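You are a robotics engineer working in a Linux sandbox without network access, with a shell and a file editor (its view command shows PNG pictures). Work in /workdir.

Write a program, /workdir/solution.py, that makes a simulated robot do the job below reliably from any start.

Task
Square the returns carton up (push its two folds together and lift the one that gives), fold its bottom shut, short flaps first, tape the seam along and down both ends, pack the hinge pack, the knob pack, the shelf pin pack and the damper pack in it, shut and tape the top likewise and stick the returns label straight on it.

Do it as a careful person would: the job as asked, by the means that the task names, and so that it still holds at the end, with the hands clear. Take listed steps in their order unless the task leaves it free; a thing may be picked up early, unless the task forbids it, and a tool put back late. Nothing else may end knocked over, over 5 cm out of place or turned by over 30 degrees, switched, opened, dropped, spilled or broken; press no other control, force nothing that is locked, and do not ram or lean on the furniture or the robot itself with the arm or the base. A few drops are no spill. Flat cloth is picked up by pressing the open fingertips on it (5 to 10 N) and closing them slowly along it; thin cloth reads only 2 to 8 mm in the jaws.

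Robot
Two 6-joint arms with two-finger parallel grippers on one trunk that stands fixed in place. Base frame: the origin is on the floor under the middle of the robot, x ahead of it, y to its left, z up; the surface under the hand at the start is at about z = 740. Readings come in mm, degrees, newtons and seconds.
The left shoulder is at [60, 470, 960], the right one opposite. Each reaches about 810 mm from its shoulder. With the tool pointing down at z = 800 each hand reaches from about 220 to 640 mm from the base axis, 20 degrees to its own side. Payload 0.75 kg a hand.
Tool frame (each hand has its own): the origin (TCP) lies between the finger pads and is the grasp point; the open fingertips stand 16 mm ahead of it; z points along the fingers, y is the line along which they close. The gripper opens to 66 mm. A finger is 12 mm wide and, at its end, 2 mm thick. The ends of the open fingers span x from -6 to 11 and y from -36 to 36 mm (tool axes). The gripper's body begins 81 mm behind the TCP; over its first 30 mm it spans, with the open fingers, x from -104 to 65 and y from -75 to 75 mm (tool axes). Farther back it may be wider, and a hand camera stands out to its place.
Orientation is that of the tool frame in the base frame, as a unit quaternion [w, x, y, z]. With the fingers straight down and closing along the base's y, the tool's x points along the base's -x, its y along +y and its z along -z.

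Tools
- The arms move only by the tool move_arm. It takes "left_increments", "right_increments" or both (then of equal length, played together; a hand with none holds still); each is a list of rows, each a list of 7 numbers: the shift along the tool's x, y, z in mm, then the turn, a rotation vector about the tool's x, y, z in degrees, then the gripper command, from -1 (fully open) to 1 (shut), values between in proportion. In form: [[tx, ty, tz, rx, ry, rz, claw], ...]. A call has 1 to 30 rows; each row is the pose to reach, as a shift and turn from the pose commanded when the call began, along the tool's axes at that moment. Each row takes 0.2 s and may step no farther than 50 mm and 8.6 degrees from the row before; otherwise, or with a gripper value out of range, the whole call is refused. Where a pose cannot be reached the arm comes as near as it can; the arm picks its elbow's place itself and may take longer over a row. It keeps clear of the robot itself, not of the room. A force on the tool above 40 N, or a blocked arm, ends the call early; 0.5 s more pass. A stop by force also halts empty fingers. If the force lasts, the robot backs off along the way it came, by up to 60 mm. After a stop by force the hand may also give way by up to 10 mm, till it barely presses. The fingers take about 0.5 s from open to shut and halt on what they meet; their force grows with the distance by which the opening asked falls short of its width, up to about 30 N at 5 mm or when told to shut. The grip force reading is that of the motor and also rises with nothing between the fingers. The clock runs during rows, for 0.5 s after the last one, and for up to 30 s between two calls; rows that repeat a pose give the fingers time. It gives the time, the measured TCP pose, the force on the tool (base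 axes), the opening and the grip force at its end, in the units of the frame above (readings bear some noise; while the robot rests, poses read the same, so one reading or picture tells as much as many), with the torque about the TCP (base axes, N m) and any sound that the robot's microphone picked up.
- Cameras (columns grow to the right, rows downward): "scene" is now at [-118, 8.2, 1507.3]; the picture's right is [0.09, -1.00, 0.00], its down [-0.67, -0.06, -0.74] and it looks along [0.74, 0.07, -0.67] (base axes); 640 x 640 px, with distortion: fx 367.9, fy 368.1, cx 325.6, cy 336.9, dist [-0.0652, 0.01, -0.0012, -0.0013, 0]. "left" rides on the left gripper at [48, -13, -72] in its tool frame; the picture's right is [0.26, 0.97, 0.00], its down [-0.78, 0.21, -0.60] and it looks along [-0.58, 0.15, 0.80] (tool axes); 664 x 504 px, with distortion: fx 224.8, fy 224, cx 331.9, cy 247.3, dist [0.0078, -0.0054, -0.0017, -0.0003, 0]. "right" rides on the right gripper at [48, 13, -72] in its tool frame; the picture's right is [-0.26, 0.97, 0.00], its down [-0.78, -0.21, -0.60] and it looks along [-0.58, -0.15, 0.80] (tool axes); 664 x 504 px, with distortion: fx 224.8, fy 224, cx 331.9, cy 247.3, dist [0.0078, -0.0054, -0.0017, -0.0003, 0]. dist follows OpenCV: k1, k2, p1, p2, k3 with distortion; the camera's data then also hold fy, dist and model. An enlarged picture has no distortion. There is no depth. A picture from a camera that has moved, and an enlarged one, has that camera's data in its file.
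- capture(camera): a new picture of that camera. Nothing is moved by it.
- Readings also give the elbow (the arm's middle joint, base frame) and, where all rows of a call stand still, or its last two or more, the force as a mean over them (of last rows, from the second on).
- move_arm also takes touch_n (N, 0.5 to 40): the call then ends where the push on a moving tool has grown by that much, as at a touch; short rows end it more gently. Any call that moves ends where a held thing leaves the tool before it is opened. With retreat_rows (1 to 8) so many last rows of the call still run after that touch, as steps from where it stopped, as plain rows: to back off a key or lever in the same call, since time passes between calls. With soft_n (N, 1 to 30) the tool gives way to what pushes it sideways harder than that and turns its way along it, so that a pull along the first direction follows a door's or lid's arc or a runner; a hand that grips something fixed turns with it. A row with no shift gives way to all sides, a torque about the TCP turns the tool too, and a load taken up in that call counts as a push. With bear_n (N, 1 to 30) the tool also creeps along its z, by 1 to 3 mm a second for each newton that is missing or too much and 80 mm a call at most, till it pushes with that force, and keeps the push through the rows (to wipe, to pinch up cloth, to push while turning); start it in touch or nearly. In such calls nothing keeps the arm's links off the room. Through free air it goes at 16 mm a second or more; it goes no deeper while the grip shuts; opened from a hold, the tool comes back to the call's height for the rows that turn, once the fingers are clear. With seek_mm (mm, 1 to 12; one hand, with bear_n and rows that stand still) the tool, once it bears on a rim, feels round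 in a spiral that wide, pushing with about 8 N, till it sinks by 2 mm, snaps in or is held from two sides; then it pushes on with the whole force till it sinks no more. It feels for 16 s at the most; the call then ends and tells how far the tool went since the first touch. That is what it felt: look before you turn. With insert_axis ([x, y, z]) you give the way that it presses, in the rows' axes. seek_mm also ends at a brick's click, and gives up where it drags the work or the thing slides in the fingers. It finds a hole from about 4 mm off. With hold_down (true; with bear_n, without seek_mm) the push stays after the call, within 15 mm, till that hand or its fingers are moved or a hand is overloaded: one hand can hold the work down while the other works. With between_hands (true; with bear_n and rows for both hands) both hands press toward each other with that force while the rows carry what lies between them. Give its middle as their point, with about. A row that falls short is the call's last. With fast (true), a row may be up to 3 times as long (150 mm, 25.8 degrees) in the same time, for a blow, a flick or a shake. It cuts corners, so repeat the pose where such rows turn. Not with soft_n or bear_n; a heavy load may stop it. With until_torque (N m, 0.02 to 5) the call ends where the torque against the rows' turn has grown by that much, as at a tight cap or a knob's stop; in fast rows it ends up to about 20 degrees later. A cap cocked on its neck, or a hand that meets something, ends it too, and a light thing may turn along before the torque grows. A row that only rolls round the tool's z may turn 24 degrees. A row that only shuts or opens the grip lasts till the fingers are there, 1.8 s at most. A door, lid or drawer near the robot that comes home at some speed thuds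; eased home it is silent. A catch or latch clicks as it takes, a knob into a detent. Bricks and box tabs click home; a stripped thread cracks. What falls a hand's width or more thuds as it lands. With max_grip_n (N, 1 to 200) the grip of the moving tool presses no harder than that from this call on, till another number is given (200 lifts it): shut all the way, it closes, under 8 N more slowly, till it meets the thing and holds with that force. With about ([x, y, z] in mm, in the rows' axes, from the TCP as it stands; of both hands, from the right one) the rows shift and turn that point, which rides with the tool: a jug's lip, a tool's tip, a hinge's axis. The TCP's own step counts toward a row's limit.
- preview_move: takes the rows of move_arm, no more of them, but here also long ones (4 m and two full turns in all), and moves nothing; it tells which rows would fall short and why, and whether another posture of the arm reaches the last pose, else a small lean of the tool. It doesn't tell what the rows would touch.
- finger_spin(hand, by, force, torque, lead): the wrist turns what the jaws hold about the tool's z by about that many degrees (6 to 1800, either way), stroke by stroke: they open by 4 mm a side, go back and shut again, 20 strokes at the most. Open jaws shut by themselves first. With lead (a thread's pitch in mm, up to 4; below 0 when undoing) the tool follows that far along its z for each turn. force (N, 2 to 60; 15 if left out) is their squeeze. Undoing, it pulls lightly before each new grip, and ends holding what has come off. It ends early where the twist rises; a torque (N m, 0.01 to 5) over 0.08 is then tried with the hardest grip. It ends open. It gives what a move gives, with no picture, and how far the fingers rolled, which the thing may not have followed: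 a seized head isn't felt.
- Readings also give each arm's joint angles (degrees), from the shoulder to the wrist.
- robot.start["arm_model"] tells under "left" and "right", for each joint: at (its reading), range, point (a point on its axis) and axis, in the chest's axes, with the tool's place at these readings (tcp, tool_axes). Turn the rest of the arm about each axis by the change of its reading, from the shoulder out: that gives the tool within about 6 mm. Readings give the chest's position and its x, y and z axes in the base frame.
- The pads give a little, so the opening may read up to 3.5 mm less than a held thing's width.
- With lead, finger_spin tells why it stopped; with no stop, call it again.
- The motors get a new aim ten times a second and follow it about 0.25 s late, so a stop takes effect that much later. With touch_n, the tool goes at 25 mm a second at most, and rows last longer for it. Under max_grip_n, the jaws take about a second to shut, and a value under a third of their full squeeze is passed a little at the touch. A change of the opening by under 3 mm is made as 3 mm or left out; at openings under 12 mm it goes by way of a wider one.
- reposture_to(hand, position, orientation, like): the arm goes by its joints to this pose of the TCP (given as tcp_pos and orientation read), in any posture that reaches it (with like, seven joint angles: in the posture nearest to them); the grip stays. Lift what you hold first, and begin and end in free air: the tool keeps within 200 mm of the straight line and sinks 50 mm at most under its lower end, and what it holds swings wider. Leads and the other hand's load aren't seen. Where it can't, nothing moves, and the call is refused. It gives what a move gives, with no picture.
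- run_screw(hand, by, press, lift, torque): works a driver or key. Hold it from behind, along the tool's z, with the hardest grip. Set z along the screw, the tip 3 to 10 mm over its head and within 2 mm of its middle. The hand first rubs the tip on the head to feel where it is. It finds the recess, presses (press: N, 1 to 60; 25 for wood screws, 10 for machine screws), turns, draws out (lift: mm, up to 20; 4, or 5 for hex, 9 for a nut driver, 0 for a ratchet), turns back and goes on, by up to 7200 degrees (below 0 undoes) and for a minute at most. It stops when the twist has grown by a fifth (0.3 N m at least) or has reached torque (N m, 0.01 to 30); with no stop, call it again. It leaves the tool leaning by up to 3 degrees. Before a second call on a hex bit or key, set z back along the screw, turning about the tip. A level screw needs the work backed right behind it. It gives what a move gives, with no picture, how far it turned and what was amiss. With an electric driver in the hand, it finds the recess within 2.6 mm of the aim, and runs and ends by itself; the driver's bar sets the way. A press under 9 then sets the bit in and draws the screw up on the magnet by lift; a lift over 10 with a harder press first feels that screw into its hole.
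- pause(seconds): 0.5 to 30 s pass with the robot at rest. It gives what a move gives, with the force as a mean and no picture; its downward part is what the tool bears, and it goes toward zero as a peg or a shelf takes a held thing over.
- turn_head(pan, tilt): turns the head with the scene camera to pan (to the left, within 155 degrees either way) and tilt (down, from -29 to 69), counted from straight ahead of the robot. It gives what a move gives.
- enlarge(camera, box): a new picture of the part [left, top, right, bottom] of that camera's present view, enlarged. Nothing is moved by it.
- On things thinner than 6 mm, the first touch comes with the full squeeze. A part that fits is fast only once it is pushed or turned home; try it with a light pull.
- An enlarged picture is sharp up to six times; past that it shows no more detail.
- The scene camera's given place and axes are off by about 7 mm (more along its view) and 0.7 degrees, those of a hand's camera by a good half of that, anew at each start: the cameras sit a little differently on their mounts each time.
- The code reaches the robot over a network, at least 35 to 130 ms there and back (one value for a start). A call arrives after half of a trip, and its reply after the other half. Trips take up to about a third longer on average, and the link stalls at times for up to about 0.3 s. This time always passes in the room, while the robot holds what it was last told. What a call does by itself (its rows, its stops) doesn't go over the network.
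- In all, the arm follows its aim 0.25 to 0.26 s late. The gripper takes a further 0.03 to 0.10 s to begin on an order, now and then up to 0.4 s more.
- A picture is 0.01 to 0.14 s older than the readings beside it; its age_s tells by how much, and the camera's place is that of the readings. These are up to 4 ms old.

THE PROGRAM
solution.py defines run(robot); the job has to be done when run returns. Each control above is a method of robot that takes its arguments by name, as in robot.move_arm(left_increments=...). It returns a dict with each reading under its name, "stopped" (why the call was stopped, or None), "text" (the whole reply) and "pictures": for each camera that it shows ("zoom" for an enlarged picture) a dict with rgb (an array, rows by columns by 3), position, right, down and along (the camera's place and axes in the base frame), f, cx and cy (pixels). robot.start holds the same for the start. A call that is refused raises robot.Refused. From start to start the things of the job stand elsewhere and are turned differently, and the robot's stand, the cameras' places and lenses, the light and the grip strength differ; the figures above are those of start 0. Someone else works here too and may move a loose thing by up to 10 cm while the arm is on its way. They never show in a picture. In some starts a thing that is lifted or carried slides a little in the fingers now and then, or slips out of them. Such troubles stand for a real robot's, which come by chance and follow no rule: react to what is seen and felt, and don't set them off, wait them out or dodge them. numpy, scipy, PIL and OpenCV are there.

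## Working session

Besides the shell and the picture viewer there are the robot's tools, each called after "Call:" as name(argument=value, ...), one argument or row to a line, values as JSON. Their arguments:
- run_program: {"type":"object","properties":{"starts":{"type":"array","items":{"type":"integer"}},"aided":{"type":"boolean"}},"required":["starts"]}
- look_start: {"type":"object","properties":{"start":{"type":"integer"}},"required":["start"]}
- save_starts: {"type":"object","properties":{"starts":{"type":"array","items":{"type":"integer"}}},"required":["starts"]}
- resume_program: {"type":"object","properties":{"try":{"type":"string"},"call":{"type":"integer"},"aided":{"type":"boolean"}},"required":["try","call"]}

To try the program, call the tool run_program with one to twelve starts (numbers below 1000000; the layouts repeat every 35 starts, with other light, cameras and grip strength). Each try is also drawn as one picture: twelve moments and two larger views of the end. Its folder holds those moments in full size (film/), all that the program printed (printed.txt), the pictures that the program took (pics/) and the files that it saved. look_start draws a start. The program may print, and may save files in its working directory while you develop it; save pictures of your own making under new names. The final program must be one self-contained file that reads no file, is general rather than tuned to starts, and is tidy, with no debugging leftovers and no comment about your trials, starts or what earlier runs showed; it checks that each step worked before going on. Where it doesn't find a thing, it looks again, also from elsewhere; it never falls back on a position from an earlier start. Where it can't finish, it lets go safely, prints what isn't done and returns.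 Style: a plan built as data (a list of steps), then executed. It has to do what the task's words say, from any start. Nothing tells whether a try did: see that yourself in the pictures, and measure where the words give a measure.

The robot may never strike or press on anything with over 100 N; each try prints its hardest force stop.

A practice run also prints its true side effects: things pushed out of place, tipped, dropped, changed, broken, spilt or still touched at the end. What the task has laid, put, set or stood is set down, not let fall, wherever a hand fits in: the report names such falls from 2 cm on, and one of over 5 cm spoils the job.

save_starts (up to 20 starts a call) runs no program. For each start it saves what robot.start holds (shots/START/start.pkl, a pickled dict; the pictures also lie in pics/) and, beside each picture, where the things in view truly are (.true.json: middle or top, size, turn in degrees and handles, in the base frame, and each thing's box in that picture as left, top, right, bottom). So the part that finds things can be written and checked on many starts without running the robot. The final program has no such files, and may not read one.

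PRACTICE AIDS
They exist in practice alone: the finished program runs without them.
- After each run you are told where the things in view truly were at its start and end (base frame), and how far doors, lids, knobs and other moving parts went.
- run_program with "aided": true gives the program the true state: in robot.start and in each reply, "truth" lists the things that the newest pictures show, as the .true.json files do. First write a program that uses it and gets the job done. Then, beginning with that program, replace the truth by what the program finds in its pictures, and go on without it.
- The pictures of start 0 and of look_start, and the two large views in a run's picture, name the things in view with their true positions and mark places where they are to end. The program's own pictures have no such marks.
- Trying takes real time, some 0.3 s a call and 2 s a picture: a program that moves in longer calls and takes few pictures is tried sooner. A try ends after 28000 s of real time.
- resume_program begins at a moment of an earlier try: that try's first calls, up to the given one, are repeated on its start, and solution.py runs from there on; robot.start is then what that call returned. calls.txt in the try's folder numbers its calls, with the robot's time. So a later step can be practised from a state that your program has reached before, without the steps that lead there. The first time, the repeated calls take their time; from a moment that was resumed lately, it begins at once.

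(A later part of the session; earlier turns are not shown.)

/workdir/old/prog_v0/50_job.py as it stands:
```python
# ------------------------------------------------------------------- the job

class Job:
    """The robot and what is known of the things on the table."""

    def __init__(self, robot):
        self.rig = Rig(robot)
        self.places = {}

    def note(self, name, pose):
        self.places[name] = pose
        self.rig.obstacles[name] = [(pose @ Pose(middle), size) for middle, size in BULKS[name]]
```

```bash
cd /workdir && cat prog/20_vision.py prog/30_things.py
```

```text
# -------------------------------------------------------------------- vision

COLOURS = {  # hue from, hue to, saturation from, saturation to; after white balance
    "card": (24, 38, .23, .6), "tape": (22, 35, .57, 1), "brown": (20, 38, .23, 1), "warm": (-12, 36, .36, 1),
    "yellow": (37, 50, .4, 1), "red": (-12, 14, .36, 1), "green": (115, 150, .22, 1), "blue": (205, 226, .32, 1),
}


class View:
    """A picture with its camera.  Shapes are lists of convex solids, each an array of corners."""

    def __init__(self, picture, balance=None):
        frame = np.column_stack([picture["right"], picture["down"], picture["along"]])
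        self.told = self.pose = Pose(picture["position"], Rotation.from_matrix(frame).as_matrix())
        self.lens = np.array([[picture["f"], 0, picture["cx"]],
                              [0, picture.get("fy", picture["f"]), picture["cy"]], [0, 0, 1]])
        self.distortion = np.array(picture.get("dist", np.zeros(5)), float)
        self.rgb = picture["rgb"]
        self.balance = self.grey() if balance is None else balance
        even = cv2.GaussianBlur((self.rgb / self.balance / 255).astype(np.float32), (0, 0), .7)
        self.hue, self.saturation, self.value = cv2.split(cv2.cvtColor(even, cv2.COLOR_RGB2HSV))
        self.masks = {}

    def grey(self):
        """The camera's colour cast, from the many grey pixels."""
        pixels = self.rgb.reshape(-1, 3)[::7].astype(float)
        level = pixels.mean(1)
        plain = (level > 60) & (pixels.max(1) < 250) & (np.ptp(pixels, axis=1) < .3 * level)
        return np.median(pixels[plain] / level[plain, None], axis=0) if plain.sum() > 100 else np.ones(3)

    def mask(self, colour):
        """From 0 to 1 for each pixel: how far it has this colour."""
        if colour not in self.masks:
            if colour == "dark":
                found = (self.value < .27) & (self.saturation < .3) | (self.value < .1)
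            elif colour == "white":
                table = self.pixels([(x, y, TABLE) for x in range(280, 620, 15) for y in range(-600, 330, 15)])
                value = self.sample(self.value * (self.saturation < .15), table)
                found = (self.saturation < .2) & (self.value > 1.2 * np.median(np.r_[value[value > .28], .5]))
                found = binary_fill_holes(found)
            else:
                first, last, pale, deep = COLOURS[colour]
                found = (((self.hue - first) % 360 < last - first) & (self.value > .1)
                         & (self.saturation > pale) & (self.saturation <= deep))
            self.masks[colour] = cv2.GaussianBlur(found.astype(np.float32), (0, 0), .8)
        return self.masks[colour]

    def pixels(self, points):
        seen = (np.asarray(points, float) - self.pose.p) @ self.pose.R
        depth = np.maximum(seen[..., 2], 5)
        x, y = seen[..., 0] / depth, seen[..., 1] / depth
        k1, k2, p1, p2, _ = self.distortion
        r2 = np.minimum(x * x + y * y, 3.5)
        gain = 1 + k1 * r2 + k2 * r2 ** 2
        bent = np.stack([x * gain + 2 * p1 * x * y + p2 * (r2 + 2 * x * x),
                         y * gain + p1 * (r2 + 2 * y * y) + 2 * p2 * x * y], -1)
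        return bent * self.lens.diagonal()[:2] + self.lens[:2, 2]

    def on_level(self, pixels, z):
        """Where the rays through these pixels meet the level z."""
        flat = cv2.undistortPoints(np.asarray(pixels, float).reshape(-1, 1, 2), self.lens, self.distortion)[:, 0]
        rays = np.column_stack([flat, np.ones(len(flat))]) @ self.pose.R.T
        return self.pose.p + rays * (z - self.pose.p[2]) / np.minimum(rays[:, 2:], -1e-3)

    @staticmethod
    def sample(image, pixels, outside=0.0):
        grid = np.clip(pixels, -1e4, 1e4).astype(np.float32).reshape(-1, pixels.shape[-2], 2)
        values = cv2.remap(image, grid[..., 0], grid[..., 1], cv2.INTER_LINEAR, borderValue=outside)
        return values.reshape(pixels.shape[:-1])

    def silhouette(self, shape):
        image = np.zeros(self.value.shape, np.uint8)
        for solid in shape:
            corners = np.round(np.clip(self.pixels(solid), -5000, 5000) * 8).astype(np.int32)
            cv2.fillConvexPoly(image, cv2.convexHull(corners), 1, shift=3)
        return image > 0

    def outline(self, shape, step):
        """Points on a shape's outline: (the two corners they lie between, share, pixel, outward normal)."""
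        corners = np.vstack(shape)
        at, depth = self.pixels(corners), (corners - self.pose.p) @ self.pose.R[:, 2]
        hulls, rows, first = [], [], 0
        for owner, solid in enumerate(shape):
            hull = first + cv2.convexHull(at[first:first + len(solid)].astype(np.float32), returnPoints=False).ravel()
            hulls.append(hull)
            first += len(solid)
            for a, b in zip(hull, np.roll(hull, -1)):
                count = min(int(norm(at[a] - at[b]) / step + .5), 60) if depth[hull].min() > 15 else 0
                rows += [(a, b, owner, (k + .5) / count) for k in range(count)]
        rows = np.array(rows).reshape(-1, 4)
        ends, owners, share = rows[:, :2].astype(int), rows[:, 2], rows[:, 3:]
        pixel = self.pixels(corners[ends[:, 0]] * (1 - share) + corners[ends[:, 1]] * share)
        edge = at[ends[:, 1]] - at[ends[:, 0]]
        normal = edge[:, ::-1] * (1, -1) / norm(edge)[:, None]
        free = np.all((pixel > 3) & (pixel < np.array(self.value.shape[::-1]) - 4), axis=1)
        slot = 7 * self.lens[0, 0] / depth[ends].mean(1)[:, None]
        for owner, hull in enumerate(hulls):
            side = np.roll(at[hull], -1, 0) - at[hull]
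            for beyond in (.5, slot):
                ray = (pixel + normal * beyond)[:, None] - at[hull]
                free &= (owners == owner) | np.any(ray[..., 0] * side[:, 1] >= ray[..., 1] * side[:, 0], axis=1)
        return ends[free], share[free], pixel[free], normal[free]

    def match(self, shape, colour, reach, step=6):
        """A shape's outline points, moved to the nearest edge of the colour; hidden ones are left out."""
        ends, share, pixel, normal = self.outline(shape, step)
        if not len(pixel):
            return ends, share, pixel, normal
        offsets = np.arange(-reach - 3, reach + 4.)
        line = pixel[:, None] + normal[:, None] * offsets[:, None]
        inside = self.sample(self.mask(colour), line)
        hidden = self.sample(self.mask("dark"), line + 4 * normal[:, None], 1.0)
        edge = (inside[:, 1:-6] > .5) & (inside[:, 3:-4] >= .5) & (inside[:, 4:-3] < .5) & (inside[:, 7:] < .5)
        row, column = np.arange(len(pixel)), np.argmin(np.where(edge, np.abs(offsets[3:-4] + .5), 1e9), axis=1)
        good = edge[row, column] & ((hidden[row, column + 3] < .3) | (colour == "white"))
        before, after = inside[row, column + 3], inside[row, column + 4]
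        offset = offsets[column + 3] + (before - .5) / np.maximum(before - after, 1e-3)
        return ends[good], share[good], (pixel + normal * offset[:, None])[good], normal[good]

    def misfit(self, shape, match):
        """Distances in pixels between a shape's outline and the edges matched to it."""
        ends, share, pixel, normal = match
        corners = np.vstack(shape)
        return ((self.pixels(corners[ends[:, 0]] * (1 - share) + corners[ends[:, 1]] * share) - pixel) * normal).sum(1)

    def agreement(self, shape, colour):
        """From 0 to 1: how well a shape covers the patch of its colour, as far as the arms don't hide it."""
        inside = self.silhouette(shape)
        reach = int(np.sqrt(inside.sum()) / 4) + 1
        around = (cv2.dilate(inside.astype(np.uint8), np.ones((reach, reach))) > 0) & (self.mask("dark") < .5)
        seen = self.mask(colour) > .5
        return (inside & seen).sum() / max(((inside | seen) & around).sum(), inside.sum() / 2, 1)

    def shows(self, colour, points):
        """For each point, whether the picture has this colour there."""
        return self.sample(self.mask(colour), self.pixels(points)) > .5

    def blobs(self, colour, convex=False):
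        """Patches of a colour with their holes filled, the largest first."""
        found = cv2.morphologyEx((self.mask(colour) > .5).astype(np.uint8), cv2.MORPH_CLOSE, np.ones((3, 3)))
        outlines = cv2.findContours(found, cv2.RETR_EXTERNAL, cv2.CHAIN_APPROX_SIMPLE)[0]
        outlines = sorted(map(cv2.convexHull, outlines) if convex else outlines, key=cv2.contourArea, reverse=True)
        return [cv2.drawContours(np.zeros_like(found), [outline], 0, 1, -1) > 0
                for outline in outlines[:12] if cv2.contourArea(outline) > 60]


def fit_outlines(sights, spread, reaches=(16, 10, 6, 3), start=None):
    """Finds the numbers x for which the shapes lie on the edges that the pictures show.

    sights(x) lists (view, shape, colour) and may also move the views' cameras;
    spread tells how far from 0 each number is expected to be.
    Gives x, the number of edge points that fit, and how uncertain each number is.
    """
    spread = np.asarray(spread, float)
    x = np.zeros(len(spread)) if start is None else start
    for reach in reaches:
        matches = [view.match(shape, colour, reach) for view, shape, colour in sights(x)]
        scale = reach / 3

        def errors(trial):
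            gaps = [view.misfit(shape, match) for (view, shape, _), match in zip(sights(trial), matches)]
            gaps = np.concatenate(gaps) / scale
            return np.r_[np.sign(gaps) * np.sqrt(np.log1p(gaps ** 2)), trial / spread]

        result = least_squares(errors, x, x_scale=spread, max_nfev=6, method="trf")
        x = result.x
    doubt = np.sqrt(np.linalg.inv(result.jac.T @ result.jac).diagonal())
    return x, int(np.sum(np.abs(result.fun[:-len(x)]) < 1)), doubt


def moved(pose, shape):
    return [pose @ solid for solid in shape]


def find_on_table(view, shape, colour, rest, yaws, seed=None, anchor=(0, 0, 0), dim=(), last=None, sure=.6):
    """The pose of a thing that lies as `rest` does, but anywhere on the table; None if it isn't seen.

    Each patch of the colour `seed` is tried as the place of the thing's point `anchor`.
    The picture has to be dim at the thing's points `dim`.  `last` is where it was last seen;
    anywhere else, shape and patch have to overlap by the share `sure`.
    """
    def refined(guess, wide):
        return guess.slid(fit_outlines(lambda x: [(view, moved(guess.slid(x), shape), colour)], (40, 40, 30),
                                       (wide, wide, wide // 2, 4, 3))[0])

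    if last:
        pose = refined(last, 30)
        if view.agreement(moved(pose, shape), colour) > .86:
            return pose
    dark, best = view.mask("dark") > .5, (.6, None)
    patches = view.blobs(colour, convex=len(shape) == 1)
    for blob in view.blobs(seed) if seed else patches:
        place = view.on_level(np.argwhere(blob).mean(0)[::-1], (rest @ anchor)[2])[0]
        if not (100 < place[0] < 800 and -900 < place[1] < 700):
            continue
        guesses = [placing(anchor, place, turn(yaw * Z) @ rest.R) for yaw in yaws] + [last] * bool(last)
        shadows = [view.silhouette(moved(guess, shape)) for guess in guesses]
        if not .15 < blob.sum() / max(shadows[0].sum(), 1) < 2.5:
            continue

        def overlap(shadow):
            seen = np.any([blob] + [p for p in patches if (p & shadow).sum() > .5 * p.sum()], axis=0)
            return (shadow & seen).sum() / ((shadow | seen).sum() - .7 * (shadow & dark & ~seen).sum())

        pose = refined(guesses[np.argmax([overlap(shadow) for shadow in shadows])],
                       int(np.clip(np.sqrt(blob.sum()) / 5, 6, 40)))
        score = overlap(view.silhouette(moved(pose, shape)))
        if (score > best[0] and (score > sure or last and apart(pose, last, 180) < 15)
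                and (not dim or view.sample(view.value, view.pixels(pose @ dim), 1.0).max() < .42)):
            best = score, pose
    return best[1]
# -------------------------------------------------------------------- things

LENGTH, WIDTH, HEIGHT, CARD, FLAP = 240.0, 170.0, 101.0, 3.6, 86.5  # of the carton, inside
END, SIDE, TOP = vec(LENGTH, WIDTH, HEIGHT) / 2 + CARD  # its outer faces, from its middle
FLAT = 2.0  # the angle between the walls of the flat carton
LYING = axes(-X, x=-Y)  # on a long wall, with its bottom toward the robot

PACKS = {  # colour, size
    "hinge pack": ("blue", vec(95, 55, 38)),
    "knob pack": ("green", vec(80, 50, 36)),
    "shelf pin pack": ("yellow", vec(65, 45, 30)),
    "damper pack": ("red", vec(75, 45, 32)),
}

# The gun's frame: origin in the roller's middle, x from the handle to the nose, z along the roller.
ROLLER, ROLL = 12.0, 54.3  # radii
ROLL_AT, HANDLE_AT, HANDLE = vec(-105, 58.3, 0), vec(-230, 31.5, 0), vec(129.4, 20.4, 30.6)
GUN_SHAPE = [np.vstack([block(HANDLE_AT, HANDLE - 5 * (1 - e)) for e in np.eye(3)]), drum(ROLL_AT, ROLL, 48)]
GUN_REDS = [GUN_SHAPE[0], drum(ROLL_AT + 24 * Z, 37, 1)]  # the handle and the roll's core
GUN_LEVEL = TABLE + 29

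LABEL = vec(114, 76, .4)  # its x runs from the free end into the feeder
LABEL_SHAPE = [block((0, 0, 0), LABEL)]
LABEL_LEVEL = TABLE + 75

FINGER = np.array([(-1.4, 0, 15.2), (8, 0, 15.2), (-1.4, 2, 15.2), (8, 2, 15.2),
                   (-14.3, 3.2, -22), (12, 3.2, -22), (-10, 17.6, -22), (15.8, 17.6, -22)]) + Y * OPEN / 2

FURNITURE = {
    "table": [(Pose((600, 0, TABLE - 100)), (1200, 2400, 200))],
    "stand": [(Pose((-117, 0, 773)), (600, 1240, 116))] + [(Pose((40, y, 880)), (190, 170, 200)) for y in (470, -470)],
}


class Carton:
    """The carton as it lies or stands on the table.

    Its frame has the origin in the middle, x along the long walls and z toward the end that is worked on.
    `corner` is the angle between its walls.  `upper` holds the angles of the flaps at that end, going
    round from the one at -y, and `lower` that of all the others; a flap's angle is 90 when it is shut.
    """

    def __init__(self, pose, corner=90.0, upper=0.0, lower=0.0):
        self.corner, self.upper, self.lower = corner, upper + np.zeros(4), lower
        self.lying = bool(pose.R[2, 2] < .5)
        height = CARD + WIDTH / 2 * sin(corner) if self.lying else HEIGHT / 2 + (CARD if lower else FLAP) - .8
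        self.pose = Pose((*pose.p[:2], TABLE + height), pose.R)

    def but(self, **changes):
        return Carton(**{**dict(pose=self.pose, corner=self.corner, upper=self.upper, lower=self.lower), **changes})

    def changed(self, change):
        return Carton(self.pose.slid(change[:3]), self.corner + change[3], self.upper + change[4:], self.lower)

    @property
    def plates(self):
        """Walls and flaps as boxes."""
        slant = vec(cos(self.corner), sin(self.corner), 0)
        folds = [(a * LENGTH * X + b * WIDTH * slant) / 2 for a, b in ((-1, -1), (1, -1), (1, 1), (-1, 1))]
        plates = []
        for k, (start, end) in enumerate(zip(folds, folds[1:] + folds[:1])):
            wall = self.pose @ Pose((start + end) / 2, turn(angle_of(*(end - start)[:2]) * Z)) @ Pose(-Y * CARD / 2)
            length, height = norm(end - start), HEIGHT - 2 * CARD * (k % 2)
            plates.append((wall, (length, CARD, height)))
            for up, fold in ((1, self.upper[k]), (-1, self.lower)):
                hinge = wall @ Pose(up * Z * height / 2, turn(-up * fold * X))
                plates.append((hinge @ Pose(up * Z * FLAP / 2), (length - 6, CARD, FLAP)))
        return plates

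    @property
    def shape(self):
        return [pose @ (CUBE * size) for pose, size in self.plates]

    def fitted(self, views):
        """The carton nearest to this one that has the outline which the views show."""
        flaps = np.where(self.lying | (self.upper > 85), .5, 20)
        spread = np.r_[25, 25, 12, .2 if self.corner < 5 else 12 if self.lying else 5, flaps]
        return self.changed(fit_outlines(lambda x: [(view, self.changed(x).shape, "brown") for view in views],
                                         spread, (24, 14, 7, 3))[0])

    def sought(self, view):
        """A carton like this one, wherever in the view it is; None if there is none."""
        pose = find_on_table(view, moved(self.pose.inverse, self.shape), "brown", self.pose, range(-80, 81, 10))
        return pose and self.but(pose=pose)


LOOKS = {  # how find_on_table knows each thing
    **{name: dict(shape=[block((0, 0, 0), size)], colour=colour, rest=Pose(Z * (TABLE + size[2] / 2)),
                  yaws=range(0, 180, 15)) for name, (colour, size) in PACKS.items()},
    "tape gun": dict(shape=GUN_SHAPE, colour="warm", rest=Pose(Z * GUN_LEVEL), yaws=range(0, 360, 8),
                     seed="tape", anchor=ROLL_AT),
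    "label": dict(shape=LABEL_SHAPE, colour="white", rest=Pose(Z * LABEL_LEVEL), yaws=range(-75, 76, 15),
                  dim=[(10, -49, 0), (10, 49, 0), (71, 0, 0)]),
}

BULKS = {  # boxes (middle, size) that cover each thing, in its own frame
    "tape gun": [(ROLL_AT, (104, 52, 54)), (ROLL_AT, (52, 104, 54)), (ROLL_AT, (82, 82, 54)),
                 (HANDLE_AT, HANDLE), ((-25, 12, 0), (80, 52, 54))],
    "label": [((26, 0, -37.5), (122, 122, 76)), ((0, 0, -3), (116, 80, 8))],
    **{name: [((0, 0, 0), size)] for name, (_, size) in PACKS.items()},
}

LOADS = {  # for each thing that is carried: its weight, where that acts, and balls (x, y, z, radius) that cover it
    "tape gun": (4, vec(-120, 50, 0), np.array(
        [(0, 0, z, 15) for z in (-15, 0, 15)] + [(-30, 15, z, 22) for z in (-9, 9)]
        + [(*(ROLL_AT + 28 * vec(cos(a), sin(a), 0)), 30) for a in range(0, 360, 60)]
        + [(x, 33, 0, 19) for x in range(-280, -160, 28)])),
    "label": (0, vec(0, 0, 0), np.array([(x, y, z, 8) for x, z in ((-48, 0), (-8, -30), (30, -66)) for y in (-32, 32)])),
    **{name: (1.2, vec(0, 0, 0), np.array([(*(size * (x, y, z)), 0) for x in (-.5, 0, .5) for y in (-.5, 0, .5)
                                           for z in (-.5, .5)])) for name, (_, size) in PACKS.items()},
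}
```

```bash
cd /workdir && cat prog/40_rig.py prog/50_job.py
```

```text
# ----------------------------------------------------------------- the robot

class Rig:
    """Moves the two arms through true poses and takes pictures with true camera poses."""

    def __init__(self, robot):
        self.robot = robot
        self.arms = {hand: Arm(hand) for hand in HANDS}
        self.left, self.right = self.arms["left"], self.arms["right"]
        self.obstacles = dict(FURNITURE)
        self.head_error = np.zeros(6)
        self.overview = None  # the last whole view of the scene camera
        self.last_view = None
        self.heard = ""  # the sounds since this was last emptied
        self.chance = np.random.default_rng(0)
        self.read(robot.start)
        for arm in self.arms.values():
            arm.goal = arm.aim = arm.joints

    def call(self, control, **arguments):
        reply = getattr(self.robot, control)(**arguments)
        self.read(reply)
        self.heard += str(reply.get("heard", ""))
        return reply

    def read(self, reply):
        if "left_tcp_pos" not in reply:
            return
        self.readings = {key: value for key, value in reply.items() if key != "pictures"}
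        for hand, arm in self.arms.items():
            rough = np.delete(reply[hand + "_joint angles"], 2)
            told = Pose(reply[hand + "_tcp_pos"], Rotation.from_quat(np.roll(reply[hand + "_orientation"], -1)).as_matrix())
            finer = [q for q in arm.nominal_postures(told) if np.abs(q - rough).max() < .5]
            arm.joints = (finer[0] + rough) / 2 if finer else rough

    def width(self, hand):
        return self.readings[hand + "_gripper_width"]

    # Moving

    def relax(self, hand):
        """Aims an arm at where it is, so that it presses on nothing and its aim is known exactly."""
        arm = self.arms[hand]
        arm.goal, arm.effort, arm.drift = arm.joints, np.zeros(6), np.zeros(6)
        arm.aim = arm.joints - arm.lag(arm.joints, arm.drift)
        pose = arm.nominal(arm.aim)
        try:
            self.call("reposture_to", hand=hand, position=pose.p.tolist(), like=np.insert(arm.aim, 2, 0).tolist(),
                      orientation=np.roll(Rotation.from_matrix(pose.R).as_quat(), 1).tolist())
        except self.robot.Refused:
            arm.aim = arm.joints

    def play(self, rows, opening=None, **options):
        """Sends rows of motor aims to the arms, whose fingers go evenly to `opening` meanwhile.

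        Raises Trouble if the robot stops short.
        """
        arguments = {}
        for hand, aims in rows.items():
            arm = self.arms[hand]
            steps = [arm.nominal(arm.aim).inverse @ arm.nominal(aim) for aim in aims]
            widths = np.linspace(arm.opening, arm.opening if opening is None else opening, len(aims) + 1)[1:]
            arm.opening = widths[-1]
            arguments[hand + "_increments"] = [np.r_[step.p, turn_of(step.R), 1 - 2 * width / OPEN].tolist()
                                               for step, width in zip(steps, widths)]
        reply = self.call("move_arm", **arguments, **options)
        reason = reply["stopped"] or next((key for key in reply if "out of reach" in key), None)
        for hand, aims in rows.items():
            self.arms[hand].aim = aims[-1]
        if reason:
            for hand in HANDS:
                self.relax(hand)
            raise Trouble(f"a move ended early ({reason})")

    def move(self, speed=150, dwell=0, opening=None, **paths):
        """Takes one or both hands through waypoints, in step with each other.

        A waypoint is a Pose or a Press, reached on a straight line, or a posture, reached by the joints.
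        """
        paths = {hand: path if isinstance(path, list) else [path] for hand, path in paths.items()}
        states = {hand: [np.r_[self.arms[hand].goal, self.arms[hand].effort]] for hand in paths}
        for k in range(max(map(len, paths.values()))):
            legs = {hand: self.leg(self.arms[hand], states[hand][-1], path[min(k, len(path) - 1)])
                    for hand, path in paths.items()}
            shares = np.linspace(0, 1, max(map(len, legs.values())))[1:]
            for hand, leg in legs.items():
                states[hand] += list(resample(leg, np.linspace(0, 1, len(leg)), shares))
        states = {hand: np.array(way) for hand, way in states.items()}
        clock = np.r_[0, np.cumsum(np.max([self.rows_for(self.arms[hand], way, speed)
                                           for hand, way in states.items()], axis=0))]
        calls = int(clock[-1] / (26 - dwell)) + 1
        for k in range(calls):
            times = clock[-1] / calls * (k + eased(clock[-1] / calls))
            rows = {hand: [self.aim_for(self.arms[hand], state) for state in resample(way, clock, times)]
                    for hand, way in states.items()}
            self.play({hand: aims + aims[-1:] * dwell * (k == calls - 1) for hand, aims in rows.items()}, opening)

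    @staticmethod
    def leg(arm, state, waypoint):
        """Postures and pressing torques, side by side, from a state to a waypoint."""
        if isinstance(waypoint, np.ndarray):
            way = np.linspace(state[:6], waypoint, int(np.abs(waypoint - state[:6]).max() / 2) + 2)
        else:
            way = arm.track(state[:6], [waypoint])
        effort = arm.torques(way[-1], waypoint.force, waypoint.at) if isinstance(waypoint, Press) else np.zeros(6)
        return np.hstack([way, np.linspace(state[6:], effort, len(way))])

    @staticmethod
    def rows_for(arm, states, speed):
        """How many rows of 0.2 s each step between states is to take."""
        aims = states[:, :6] + states[:, 6:] / STIFFNESS
        places, _, links = arm.chain(aims)
        turned = norm(turn_of(links[-1][:-1].transpose(0, 2, 1) @ links[-1][1:]))
        return np.max([norm(np.diff(places[-1], axis=0)) / min(speed / 5, 32), turned / min(speed / 12, 6.2),
                       np.abs(np.diff(aims, axis=0)).max(1) / 12], axis=0) + 1e-6

    @staticmethod
    def aim_for(arm, state):
        """The motor aim that brings the joints to a state against weight and friction."""
        arm.drift = np.clip(arm.drift + np.clip((state[:6] - arm.goal) / .15, -1.2, 1.2), -1, 1)
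        arm.goal, arm.effort = state[:6], state[6:]
        aim = arm.goal - arm.lag(arm.goal, arm.drift) + arm.effort / STIFFNESS
        return np.clip(aim, LIMITS[:, 0] + .5, LIMITS[:, 1] - .5)

    def grip(self, force=200, **openings):
        """Sets the opening of one or both hands."""
        if all((self.arms[hand].opening, self.arms[hand].squeeze) == (openings[hand], force) for hand in openings):
            return
        for hand, opening in openings.items():
            self.arms[hand].opening, self.arms[hand].squeeze = opening, force
        self.play({hand: [self.arms[hand].aim] * 3 for hand in openings}, max_grip_n=force)

    # Keeping clear

    def clearance(self, hand, postures, ignore=(), opening=None, carried=None):
        """For each posture, the least distance of the arm from the obstacles and from the other arm."""
        centres, radii = self.arms[hand].balls(postures, opening, carried)
        gaps = [box_distance(box, centres) for name, boxes in self.obstacles.items() if name not in ignore
                for box in boxes]
        for other in self.arms.values():
            if other.name != hand and other.name not in ignore:
                others, other_radii = other.balls(other.goal)
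                gaps.append((norm(centres[:, :, None] - others[0]) - other_radii).min(-1) - 10)
        return (np.min(gaps, axis=0) - radii).min(-1)

    def way_is_clear(self, hand, corners, margin=28):
        """Whether a way through postures keeps a margin, or near its ends as much as they have."""
        way = np.vstack([np.linspace(a, b, int(np.abs(b - a).max() / 3) + 2) for a, b in zip(corners, corners[1:])])
        centres = self.arms[hand].balls(way)[0]
        gone = np.r_[0, np.cumsum(norm(np.diff(centres, axis=0)).max(1))]
        gaps = self.clearance(hand, way)
        needed = np.minimum(gaps[0] - 2 + .1 * gone, gaps[-1] - 2 + .1 * (gone[-1] - gone))
        return np.all(gaps > np.minimum(needed, margin))

    def route(self, hand, end):
        """Postures that lead an arm clear of everything to the posture `end`."""
        arm = self.arms[hand]

        def raised(q, height, back):
            pose = arm.pose_at(q)
            above = arm.postures(pose + height * (Z - back * pose.R[:, 2]))
            near = [p for p in above if np.abs(p - q).max() < 70]
            return near[0] if near else np.clip(q - vec(0, height / 8, 0, 0, 0, 0), *(LIMITS + (4, -4)).T)

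        start = arm.goal
        vias = [[]] + [[raised(start, height, first), raised(end, height, last)]
                       for height, first, last in product((50, 100, 170, 250), (0, .4), (0, .4))]
        for spread in np.repeat((10, 20, 30, 45), 100):
            pair = [q + self.chance.normal(size=6) * spread * vec(.8, .7, .7, 1, 1, 1) - vec(.4, .6, 0, 0, 0, 0) * spread
                    for q in (start, end)]
            vias.append([np.clip(q, *(LIMITS + (4, -4)).T) for q in pair])
        for via in vias:
            if self.way_is_clear(hand, [start, *via, end]):
                return [*via, end]
        raise Unreachable(f"the {hand} arm has no clear way to {arm.pose_at(end).p.round()}")

    def posture_for(self, hand, poses):
        """A posture at the first pose from which the arm can go on through the others."""
        arm = self.arms[hand]
        for q in sorted(arm.postures(poses[0]), key=lambda q: abs(q[3]) + .3 * np.abs(q - arm.goal).max()):
            try:
                arm.track(q, poses[1:])
                return q
            except Unreachable:
                continue
        raise Unreachable(f"the {hand} hand cannot work at {poses[-1].p.round()}")

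    def room_for(self, hand, poses, ignore=(), opening=None, carried=None):
        """The least distance from the obstacles of a hand that follows these poses; very low if it cannot."""
        arm = self.arms[hand]
        if not all(arm.postures(pose, margin=10) for pose in poses[::-1]):
            return -np.inf
        try:
            way = arm.track(self.posture_for(hand, poses), poses[1:])
        except Unreachable:
            return -np.inf
        if len(way) > 1 and np.abs(way[:, 4]).min() < 7:  # the wrist would be straight, where it spins
            return -np.inf
        return self.clearance(hand, way, HANDS + tuple(ignore), opening, carried).min()

    def travel(self, hand, goal, then=(), opening=None):
        """Takes a hand through free air to a posture, or to a pose from which it can follow `then`."""
        arm = self.arms[hand]
        end = goal if isinstance(goal, np.ndarray) else self.posture_for(hand, [goal, *then])
        other = self.arms[other_hand(hand)]
        if not other.effort.any() and self.clearance(hand, end, ignore=self.obstacles)[0] < 10:
            self.move(speed=200, **{other.name: self.route(other.name, REST)})
        if np.abs(end - arm.goal).max() > .05 or opening not in (None, arm.opening):
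            self.move(speed=200, opening=opening, **{hand: self.route(hand, end)})

    # Looking

    def look(self, camera="scene", at=None, span=500):
        """A new view; with `at`, of the scene camera enlarged to show `span` mm around that place."""
        if at is None:
            view = View(self.call("capture", camera=camera)["pictures"][camera])
        else:
            whole = self.overview
            size = len(whole.value)
            half = min(span / 2 * whole.lens[0, 0] / (whole.pose.inverse @ at)[2], size / 2)
            middle = np.clip(whole.pixels(at), half, size - half)
            box = [int(edge) for edge in np.r_[middle - half, middle + half]]
            view = View(self.call("enlarge", camera=camera, box=box)["pictures"]["zoom"], whole.balance)
        if camera == "scene":
            view.pose = view.told.nudged(self.head_error)
            self.overview = view if at is None else self.overview
        elif self.arms[camera].camera:
            view.pose = self.arms[camera].pose @ self.arms[camera].camera
        self.last_view = view
        return view


def resample(rows, times, new_times):
    return np.column_stack([np.interp(new_times, times, column) for column in np.transpose(rows)])


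def eased(rows):
    """Shares of a way that takes this many rows at full speed, with a gentle start and stop."""
    speeds = np.r_[.5, np.ones(int(np.ceil(max(rows - 1.3, 0)))), .55, .25]
    return np.cumsum(speeds) / speeds.sum()
# ------------------------------------------------------------ knowing things

TABLE_PARTS = [(vec(430, 130, TABLE), 760), (vec(430, -380, TABLE), 900)]  # middle, span
OUTLOOKS = {  # postures from which a hand's camera sees the table, with the joints well apart
    "left": [(68, 1, 126, -100, 17, -79), (59, 6, 91, -4, 60, -129), (29, 37, 71, 52, 76, -127),
             (-6, -6, 146, 64, 73, -140), (12, -6, 140, 76, 44, -69), (-15, -28, 141, 73, 77, 149)],
    "right": [(-40, -28, 124, 53, 80, 140), (6, 16, 94, 25, 77, -14), (-41, -9, 130, 43, 91, -119),
              (65, 7, 80, -18, 92, -123), (41, -30, 158, -74, 24, -15), (34, 24, 75, -5, 97, -13)],
}


class Job:
    """The robot and what is known of the things on the table."""

    def __init__(self, robot):
        self.rig = Rig(robot)
        self.carton = None
        self.places = {}  # the poses of the other things
        self.held = {}  # for a hand: the thing in it, and the tool's pose in that thing's frame
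        self.parked = set()  # the packs that have been put aside
        self.packed = {}  # the poses of the packs in the carton, in its frame
        self.pile_heights = {}  # how high each of them is
        self.label_goal = None  # where the label goes, and the poses that press it on
        self.gun_home = None  # where the tape gun was first taken from
        self.spots = {}  # where the carton is worked on
        self.again = False  # whether the present step has been tried before

    def note(self, name, pose):
        self.places[name] = pose
        self.rig.obstacles[name] = [(pose @ Pose(middle), size) for middle, size in BULKS[name]]
        return pose

    def note_carton(self, carton):
        self.carton, self.rig.obstacles["carton"] = carton, carton.plates
        for name, pose in self.packed.items():
            self.note(name, carton.pose @ pose)
        return carton

    def note_held(self, hand, name, hold):
        arm, (weight, middle, balls) = self.rig.arms[hand], LOADS[name]
        self.held[hand] = name, hold
        arm.load, arm.carried = (weight, hold.inverse @ middle), np.c_[hold.inverse @ balls[:, :3], balls[:, 3]]
        if name != "label":
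            self.rig.obstacles.pop(name, None)

    def note_empty(self, hand):
        self.held.pop(hand, None)
        self.rig.arms[hand].load, self.rig.arms[hand].carried = None, NOTHING

    def views(self, near, span):
        """Views, made as they are asked for: of a place, with the arms out of the way, and from the hands."""
        rig = self.rig
        yield rig.look(at=near, span=span)
        for hand in HANDS:
            rig.travel(hand, REST)
        for middle, width in [(near, 1.3 * span)] + TABLE_PARTS:
            yield rig.look(at=middle, span=width)
        for hand in sorted(set(HANDS) - set(self.held)):
            for posture in OUTLOOKS[hand]:
                rig.travel(hand, vec(*posture))
                yield rig.look(hand)
            rig.travel(hand, REST)

    def find(self, name, *views):
        """Finds a thing in the given views, or else in new ones; a doubtful sight counts only in the later ones."""
        near = self.places[name] @ BULKS[name][0][0] if name in self.places else TABLE_PARTS[0][0]
        for k, view in enumerate(chain(views, self.views(near, 520))):
            pose = find_on_table(view, **LOOKS[name], last=self.places.get(name), sure=.8 - .025 * k)
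            if pose:
                return self.note(name, pose)
        raise Trouble(f"the {name} is nowhere to be seen")

    def see_carton(self, *guesses, views=(), hands=()):
        """Finds the carton, which is expected to be much like one of the guesses; the hands' cameras can help."""
        guesses = guesses or (self.carton,)
        for view in chain(views, self.views(guesses[0].pose.p, 640)):
            def score(carton):
                return view.agreement(carton.shape, "brown")

            best = max((guess.fitted([view]) for guess in guesses), key=score)
            if score(best) < .92:
                elsewhere = filter(None, (guess.sought(view) for guess in guesses))
                best = max([best] + [guess.fitted([view]) for guess in elsewhere], key=score)
            if score(best) > .85:
                return self.note_carton(best.fitted([view, *map(self.rig.look, hands)]))
        raise Trouble("the carton is not to be seen as it should be")

    def check_carton(self):
        """Makes sure that the carton is still where it was last seen."""
        if self.rig.look(at=self.carton.pose.p, span=640).agreement(self.carton.shape, "brown") < .75:
            raise Trouble("the carton has been moved")


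def survey(job):
    """Finds all things, and with them what the arms' readings and the cameras' places are off by."""
    rig = job.rig
    for hand in HANDS:
        rig.relax(hand)
    rig.move(speed=250, opening=OPEN, left=REST, right=REST)
    rig.call("turn_head", pan=-10, tilt=52)
    rig.obstacles["leaflet"] = leaflet_in(rig.look())

    def find_all():
        views = [rig.look(at=middle, span=span) for middle, span in TABLE_PARTS]
        carton = job.see_carton(job.carton or Carton(Pose(TABLE_PARTS[1][0], LYING), FLAT), views=views[::-1])
        return views, [carton.pose] + [job.find(name, *views[::1 if name != "tape gun" else -1]) for name in LOOKS]

    before, shots = find_all()[1], []
    for hand, arm in rig.arms.items():
        for posture in OUTLOOKS[hand]:
            rig.travel(hand, vec(*posture))
            shots.append((rig.look(hand), arm, arm.joints))
        rig.travel(hand, REST)
    views, after = find_all()
    if max(apart(one, other, 180) for one, other in zip(before, after)) > 12:
        raise Trouble("something was moved while the hands were looking")
    calibrate(job, views, shots)
    choose_spots(job)


def choose_spots(job):
    """Lays out the work so that both hands reach it and it keeps off the label feeder and the tape gun."""
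    def room(x, y):
        rim = [(x + dx, y + dy, LABEL_LEVEL) for dx in range(0, 166, 15) for dy in range(0, 127, 14)]
        beyond = [(x + dx, y - 320, GUN_LEVEL) for dx in range(-140, 141, 20)]
        gap = min(gap_to(job.rig.obstacles["label"], np.array(rim)), gap_to(job.rig.obstacles["tape gun"], np.array(beyond)))
        return min(gap, 25) + x / 20 - abs(y + 150) / 40

    ahead = min((job.places["label"] @ LABEL_SHAPE[0])[:, 0].min() - 108, 385)
    turning = max(((x, y) for x in (385, 370, 355) for y in range(-110, x - 556, -10)), key=lambda spot: room(*spot))
    for name, (x, y, yaw) in dict(bench=(ahead, (ahead - 450) / 2, -90), turning=(*turning, -90),
                                  taping=(max(ahead + 15, 370), -138, -36)).items():
        job.spots[name] = Pose((x, y, 0), turn(yaw * Z))


def leaflet_in(view):
    """A box that covers the leaflet, which stands behind the work."""
    for front in range(620, 900, 10):
        if view.shows("white", [(front, y, TABLE) for y in range(-650, -150, 10)]).mean() > .2:
            return [(Pose((front + 105, -300, TABLE + 150)), (200, 760, 300))]
    return []


def calibrate(job, views, shots):
    """Fits the errors of the scene camera, the arms and their cameras, so that all pictures show the same things."""
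    rig = job.rig
    marks = {name: (job.places[name], LOOKS[name]["shape"], LOOKS[name]["colour"]) for name in [*PACKS, "tape gun"]}
    marks["carton"] = job.carton.pose, moved(job.carton.pose.inverse, job.carton.shape), "card"
    mounts = {arm.name: arm.nominal(joints).inverse @ view.told for view, arm, joints in shots}

    def split(x):
        return x[:6], dict(zip(HANDS, x[6:42].reshape(2, 18))), dict(zip(marks, x[42:].reshape(-1, 3)))

    def sights(x):
        head, errors, slides = split(x)
        shapes = [(moved(pose.slid(slides[name]), shape), colour) for name, (pose, shape, colour) in marks.items()]
        seen = []
        for view in views:
            view.pose = view.told.nudged(head)
            seen += [(view, *mark) for mark in shapes]
        for view, arm, joints in shots:
            tool = arm.pose_at(joints, errors[arm.name][:12])
            view.pose = tool @ mounts[arm.name].nudged(errors[arm.name][12:])
            seen += [(view, *mark) for mark in shapes] + [(view, moved(tool, [FINGER, FINGER * (1, -1, 1)]), "dark")]
        return seen

    arm_spread = np.r_[.6, .6, .6, 2.5, 1.5, 1.5, 3, 3, 2, .25, .25, .4, 3.5, 3.5, 3.5, .4, .4, .4]
    spread = np.r_[5, 5, 9, .6, .6, .6, arm_spread, arm_spread, np.tile((25, 25, 5), len(marks))]
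    x, edges, _ = fit_outlines(sights, spread, (30, 16, 8, 4, 3))
    if edges < 600:
        raise Trouble("the hands' pictures do not fit those of the scene camera")
    rig.head_error, errors, slides = split(x)
    for hand, arm in rig.arms.items():
        arm.error, arm.camera = errors[hand][:12], mounts[hand].nudged(errors[hand][12:])
    sights(x)
    job.see_carton(job.carton.but(pose=job.carton.pose.slid(slides["carton"])), views=views[::-1])
    for name in LOOKS:
        job.find(name, *views[::1 if name != "tape gun" else -1])
```

```bash
cd /workdir && cat prog/60_carry.py
```

```text
# ------------------------------------------------------------ carrying packs

ENDS = {"left": -1, "right": 1}  # the end of the carton at which each hand works
PILES = {  # for each pack: where it goes along the carton, and the pack under it
    "hinge pack": (-46, None), "knob pack": (55, None),
    "shelf pin pack": (-40, "hinge pack"), "damper pack": (53, "knob pack"),
}
PACK_GRIP = 15
RAIL_ROOM = np.array([(x, y, -98, 23) for x in (-16, 16) for y in (-55, 55)])  # kept free around the jaws' rail


def both(rig, way, **options):
    """Moves both hands at once; way(end) gives the waypoints for the hand at that end."""
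    rig.move(**{hand: way(end) for hand, end in ENDS.items()}, **options)


def take_stations(job, way):
    """Brings each hand through free air to the first of its waypoints at the carton."""
    for hand, end in ENDS.items():
        first, *rest = way(end)
        job.rig.travel(hand, first, rest)
    job.check_carton()


def leaning(degrees):
    """A tool that points down and by so much toward +x, with its housing on the upper side."""
    return turn(-degrees * Y) @ np.diag([-1., 1, -1])


def in_order(cost, *choices):
    """All combinations of the choices, the cheapest first."""
    return sorted(product(*choices), key=lambda choice: cost(*choice))


def pack_opening(name):
    return min(PACKS[name][1][1] + 16, OPEN)


def feel_level(rig, hand, pose):
    """By how much the fingertips are higher than in this pose when they rest on what is under them."""
    for depth in (2.5, 5, 7.5, 10):
        rig.move(speed=60, dwell=1, **{hand: pose - depth * Z})
        height = (rig.arms[hand].pose @ TIP - pose @ TIP)[2]
        if height > 1.8 - depth:
            return height
    raise Trouble(f"the {hand} hand feels nothing under it")


def drag(rig, opening, force, **ways):
    """Slides a thing over the table under the fingertips of one or both hands; each goes from one pose to another."""
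    for hand in sorted(set(HANDS) - set(ways)):
        rig.travel(hand, REST)
    slides, exits = {}, {}
    for hand, (touch, end) in ways.items():
        rig.travel(hand, touch + 50 * Z, [touch, end], opening=opening)
        rig.move(**{hand: touch + 10 * Z})
        level = feel_level(rig, hand, touch) * Z
        pull = force * (.4 * (end.p - touch.p) / max(norm(end.p - touch.p), 20) - Z)
        slides[hand], exits[hand] = [Press(touch + level, -force * Z), Press(end + level, pull)], [end + level, end + 60 * Z]
    rig.move(speed=70, **slides)
    rig.move(speed=100, **exits)


class Lift:
    """A way for a hand to take a pack: the tool's pose in the pack's frame, and the pose it comes from."""

    def __init__(self, job, hand, name, hold, above):
        self.job, self.hand, self.name, self.hold, self.above = job, hand, name, hold, above

    def room(self, poses):
        balls = LOADS[self.name][2]
        return self.job.rig.room_for(self.hand, poses, [self.name], pack_opening(self.name),
                                     np.c_[self.hold.inverse @ balls[:, :3], balls[:, 3]])


def lifts(job, hand, name):
    """The ways for a hand to take a pack, the plainest first."""
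    place, size = job.places[name], PACKS[name][1]
    for flip, lean, offset, slant in in_order(
            lambda flip, lean, offset, slant: abs(lean - 5) + 1.5 * abs(offset) + 9 * slant,
            (0, 180), (-30, -15, 0, 8, 16, 24, 32, 42), (0, -10, 10, -20, 20), (0, 1)):
        hold = placing(3 * X, (offset, 0, size[2] / 2 - 7), turn(flip * Z) @ leaning(lean))
        grasp = place @ hold
        lift = Lift(job, hand, name, hold, grasp + 25 * Z - 60 * grasp.R[:, 2] if slant else grasp + 60 * Z)
        if (job.rig.room_for(hand, [lift.above, grasp], [name], pack_opening(name), RAIL_ROOM) > 3
                and lift.room([grasp + 5 * Z, lift.above]) > 3):
            yield lift


def plan_carry(job, hand, name, goals, height, tilts=(0,)):
    """The plainest way for a hand to take a pack and set it down, from a height, on one of the goals."""
    for lift in lifts(job, hand, name):
        for goal in (goal.slid((0, 0, flip)) for goal in goals for flip in (0, 180)):
            down = goal @ lift.hold
            for over in (down.swung(-tilt * X, goal.p) + (height + tilt) * Z for tilt in tilts):
                if lift.room([over, down + 30 * Z, down + 8 * Z]) > 6:
                    return lift, goal, over
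    return None


def carry(job, lift, goal, over):
    """Takes a pack and sets it down; gives its height, as it may lie on its side."""
    rig, hand, name, hold = job.rig, lift.hand, lift.name, lift.hold
    arm, before, sides = rig.arms[hand], job.places[name], PACKS[name][1][1:]
    rig.travel(other_hand(hand), REST)
    rig.travel(hand, lift.above, [before @ hold], opening=pack_opening(name))
    now = job.find(name, rig.look(hand))
    if apart(before, now, 180) > 16 or apart(arm.target, lift.above) > 1:
        raise Trouble(f"the {name} has been moved")
    rig.move(speed=90, dwell=1, **{hand: before @ hold + (now.p - before.p)})
    rig.grip(PACK_GRIP, **{hand: 0})
    width = rig.width(hand)
    if np.abs(sides - width).min() > 6:
        raise Trouble(f"the fingers have missed the {name}")
    job.note_held(hand, name, hold)
    rig.move(speed=100, **{hand: [arm.target + 8 * Z, lift.above]})
    rig.travel(hand, over, [goal @ hold + 30 * Z, goal @ hold])
    if rig.width(hand) < width - 12:
        raise Trouble(f"the {name} has slipped out")
    set_down(job, hand, goal)
    return max(sides, key=lambda side: abs(side - width))


def set_down(job, hand, goal):
    """Lowers the held pack on to its goal, lets go and rises again."""
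    rig, (name, hold) = job.rig, job.held[hand]
    over, down = rig.arms[hand].target, goal @ hold
    rig.move(speed=110, dwell=1, **{hand: [down + 30 * Z, down + 2 * Z]})
    job.note_empty(hand)
    rig.grip(**{hand: pack_opening(name)})
    job.note(name, goal)
    rig.move(**{hand: [down + 30 * Z, over]})


def footprint(name, pose):
    return pose @ LOADS[name][2][:, :3]


def work_area(job):
    """The room that the carton and the low parts of the hands will need."""
    return [(job.spots["bench"] + TABLE * Z, (290, 225, 200)), (job.spots["taping"] + TABLE * Z, (310, 240, 200)),
            (job.spots["turning"] @ Pose((100, 0, TABLE)), (560, 380, 200))]


def others_than(job, name):
    return [box for key, boxes in job.rig.obstacles.items() if key not in (name, "table", *job.packed) for box in boxes]


def free_places(job, name, xs, ys, yaws, area=()):
    """Poses for a pack that are well clear of all else, and outside an area."""
    others = others_than(job, name)
    places = (Pose((x, y, TABLE + PACKS[name][1][2] / 2), turn(yaw * Z)) for y, x, yaw in product(ys, xs, yaws))
    return [pose for pose in places if gap_to(area, footprint(name, pose)) > 6 and gap_to(others, footprint(name, pose)) > 17]


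def plan_drag(job, name):
    """A way to slide a pack that cannot be gripped toward the left arm: the hand, and its first and last pose."""
    rig, place, others = job.rig, job.places[name], others_than(job, name)
    outline, top = footprint(name, place), place.p + (PACKS[name][1][2] / 2 + 3) * Z
    touches = [(hand, placing(TIP, top, turn((angle_of(*(top - arm.shoulder)[:2]) + aside) * Z) @ leaning(lean)))
               for aside, (hand, arm), lean in product((0, 35, -35), rig.arms.items(), (30, 40, 15, 0))]
    touches = [(hand, touch) for hand, touch in touches if rig.room_for(hand, [touch + 50 * Z, touch], [name], 22) > 5]
    shifts = [length * vec(cos(way), sin(way), 0) for length in (35, 60, 120, 180, 240) for way in range(0, 360, 12)]
    toward = vec(390, 200) + job.again * rig.chance.normal(size=2) * 50

    def cost(shift):
        return norm((top + shift)[:2] - toward) + norm(shift) / 3 - 2 * min(gap_to(others, outline + shift), 45)

    for shift in sorted(shifts, key=cost)[:60]:
        if gap_to(others, np.vstack([outline + shift * k / 8 for k in range(1, 9)])) < min(gap_to(others, outline), 8):
            continue
        for hand, touch in touches:
            touch -= 4 * unit(shift)
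            if rig.room_for(hand, [touch + 50 * Z, touch, touch + shift, touch + shift + 60 * Z], [name], 22) > 5:
                return hand, touch, touch + shift
    return None


def park(job, names):
    """Carries one of these packs out of the work area, makes room for it there, or brings it nearer to the left arm."""
    ready = [name for name in names if next(lifts(job, "left", name), None)]
    neighbours = [name for name in PACKS if name not in (*names, *job.parked, *job.packed)
                  and (ready or gap_to(job.rig.obstacles[name], footprint(names[0], job.places[names[0]])) < 30)]
    for name in ready + neighbours:
        goals = free_places(job, name, range(295, 520, 15), range(305, 140, -15), (-90, -45, 0), work_area(job))
        way = plan_carry(job, "left", name, goals, 60)
        if way:
            carry(job, *way)
            job.parked.add(name)
            return job.find(name, job.rig.look("left"))
    for name in names:
        goals = free_places(job, name, range(280, 420, 20), range(120, -1, -20), (20, 55, 90))
        way = plan_carry(job, "right", name, [goal for goal in goals if apart(goal, job.places[name], 1) > 50], 60)
        if way:
            carry(job, *way)
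            return job.find(name, job.rig.look("right"))
        way = plan_drag(job, name)
        if way:
            hand, touch, end = way
            drag(job.rig, 22, 8, **{hand: (touch, end)})
            job.note(name, job.places[name] + (end.p - touch.p))
            return job.find(name, job.rig.look(hand))
    raise Unreachable(f"there is no way to move the {names[0]} aside")


def make_room(job):
    """Moves the packs that lie where the carton is to go, or where they could not be fetched from then."""
    for _ in range(4 * len(PACKS)):
        flat = job.carton
        job.note_carton(Carton(job.spots["bench"], lower=90))
        names = [name for name in PACKS if gap_to(work_area(job), footprint(name, job.places[name])) < 0
                 or name not in job.parked and not next(lifts(job, "left", name), None)]
        job.note_carton(flat)
        if not names:
            return
        park(job, sorted(names, key=lambda name: -job.places[name].p[1]))
    raise Trouble("packs still lie in the way")


def is_in_carton(job, name):
    """Looks into the carton with the left hand's camera."""
    rig, pose = job.rig, job.carton.pose
    rig.travel("left", pose @ Pose((-10, 0, 195), leaning(35) @ turn(180 * Z)), opening=OPEN)
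    view = rig.look("left")
    return view.mask(PACKS[name][0])[view.silhouette([pose @ block((0, 0, 0), (LENGTH, WIDTH, HEIGHT))])].sum() > 400


def pack(job, name):
    """Sets a pack down in the carton, on its floor or on another pack."""
    (along, under), height = PILES[name], PACKS[name][1][2]
    seat = Pose((along, 0, 5 - HEIGHT / 2 + job.pile_heights.get(under, 0) + height / 2))
    if not (job.again and is_in_carton(job, name)):
        for _ in range(3):
            way = plan_carry(job, "left", name, [job.see_carton().pose @ seat], 178 - seat.p[2], tilts=(0, 12, 24))
            if way:
                break
            park(job, [name])
        else:
            raise Unreachable(f"there is no way to put the {name} in the carton")
        height = carry(job, *way)
        if not is_in_carton(job, name):
            raise Trouble(f"the {name} is not to be seen in the carton")
    job.packed[name], job.pile_heights[name] = seat, height
```

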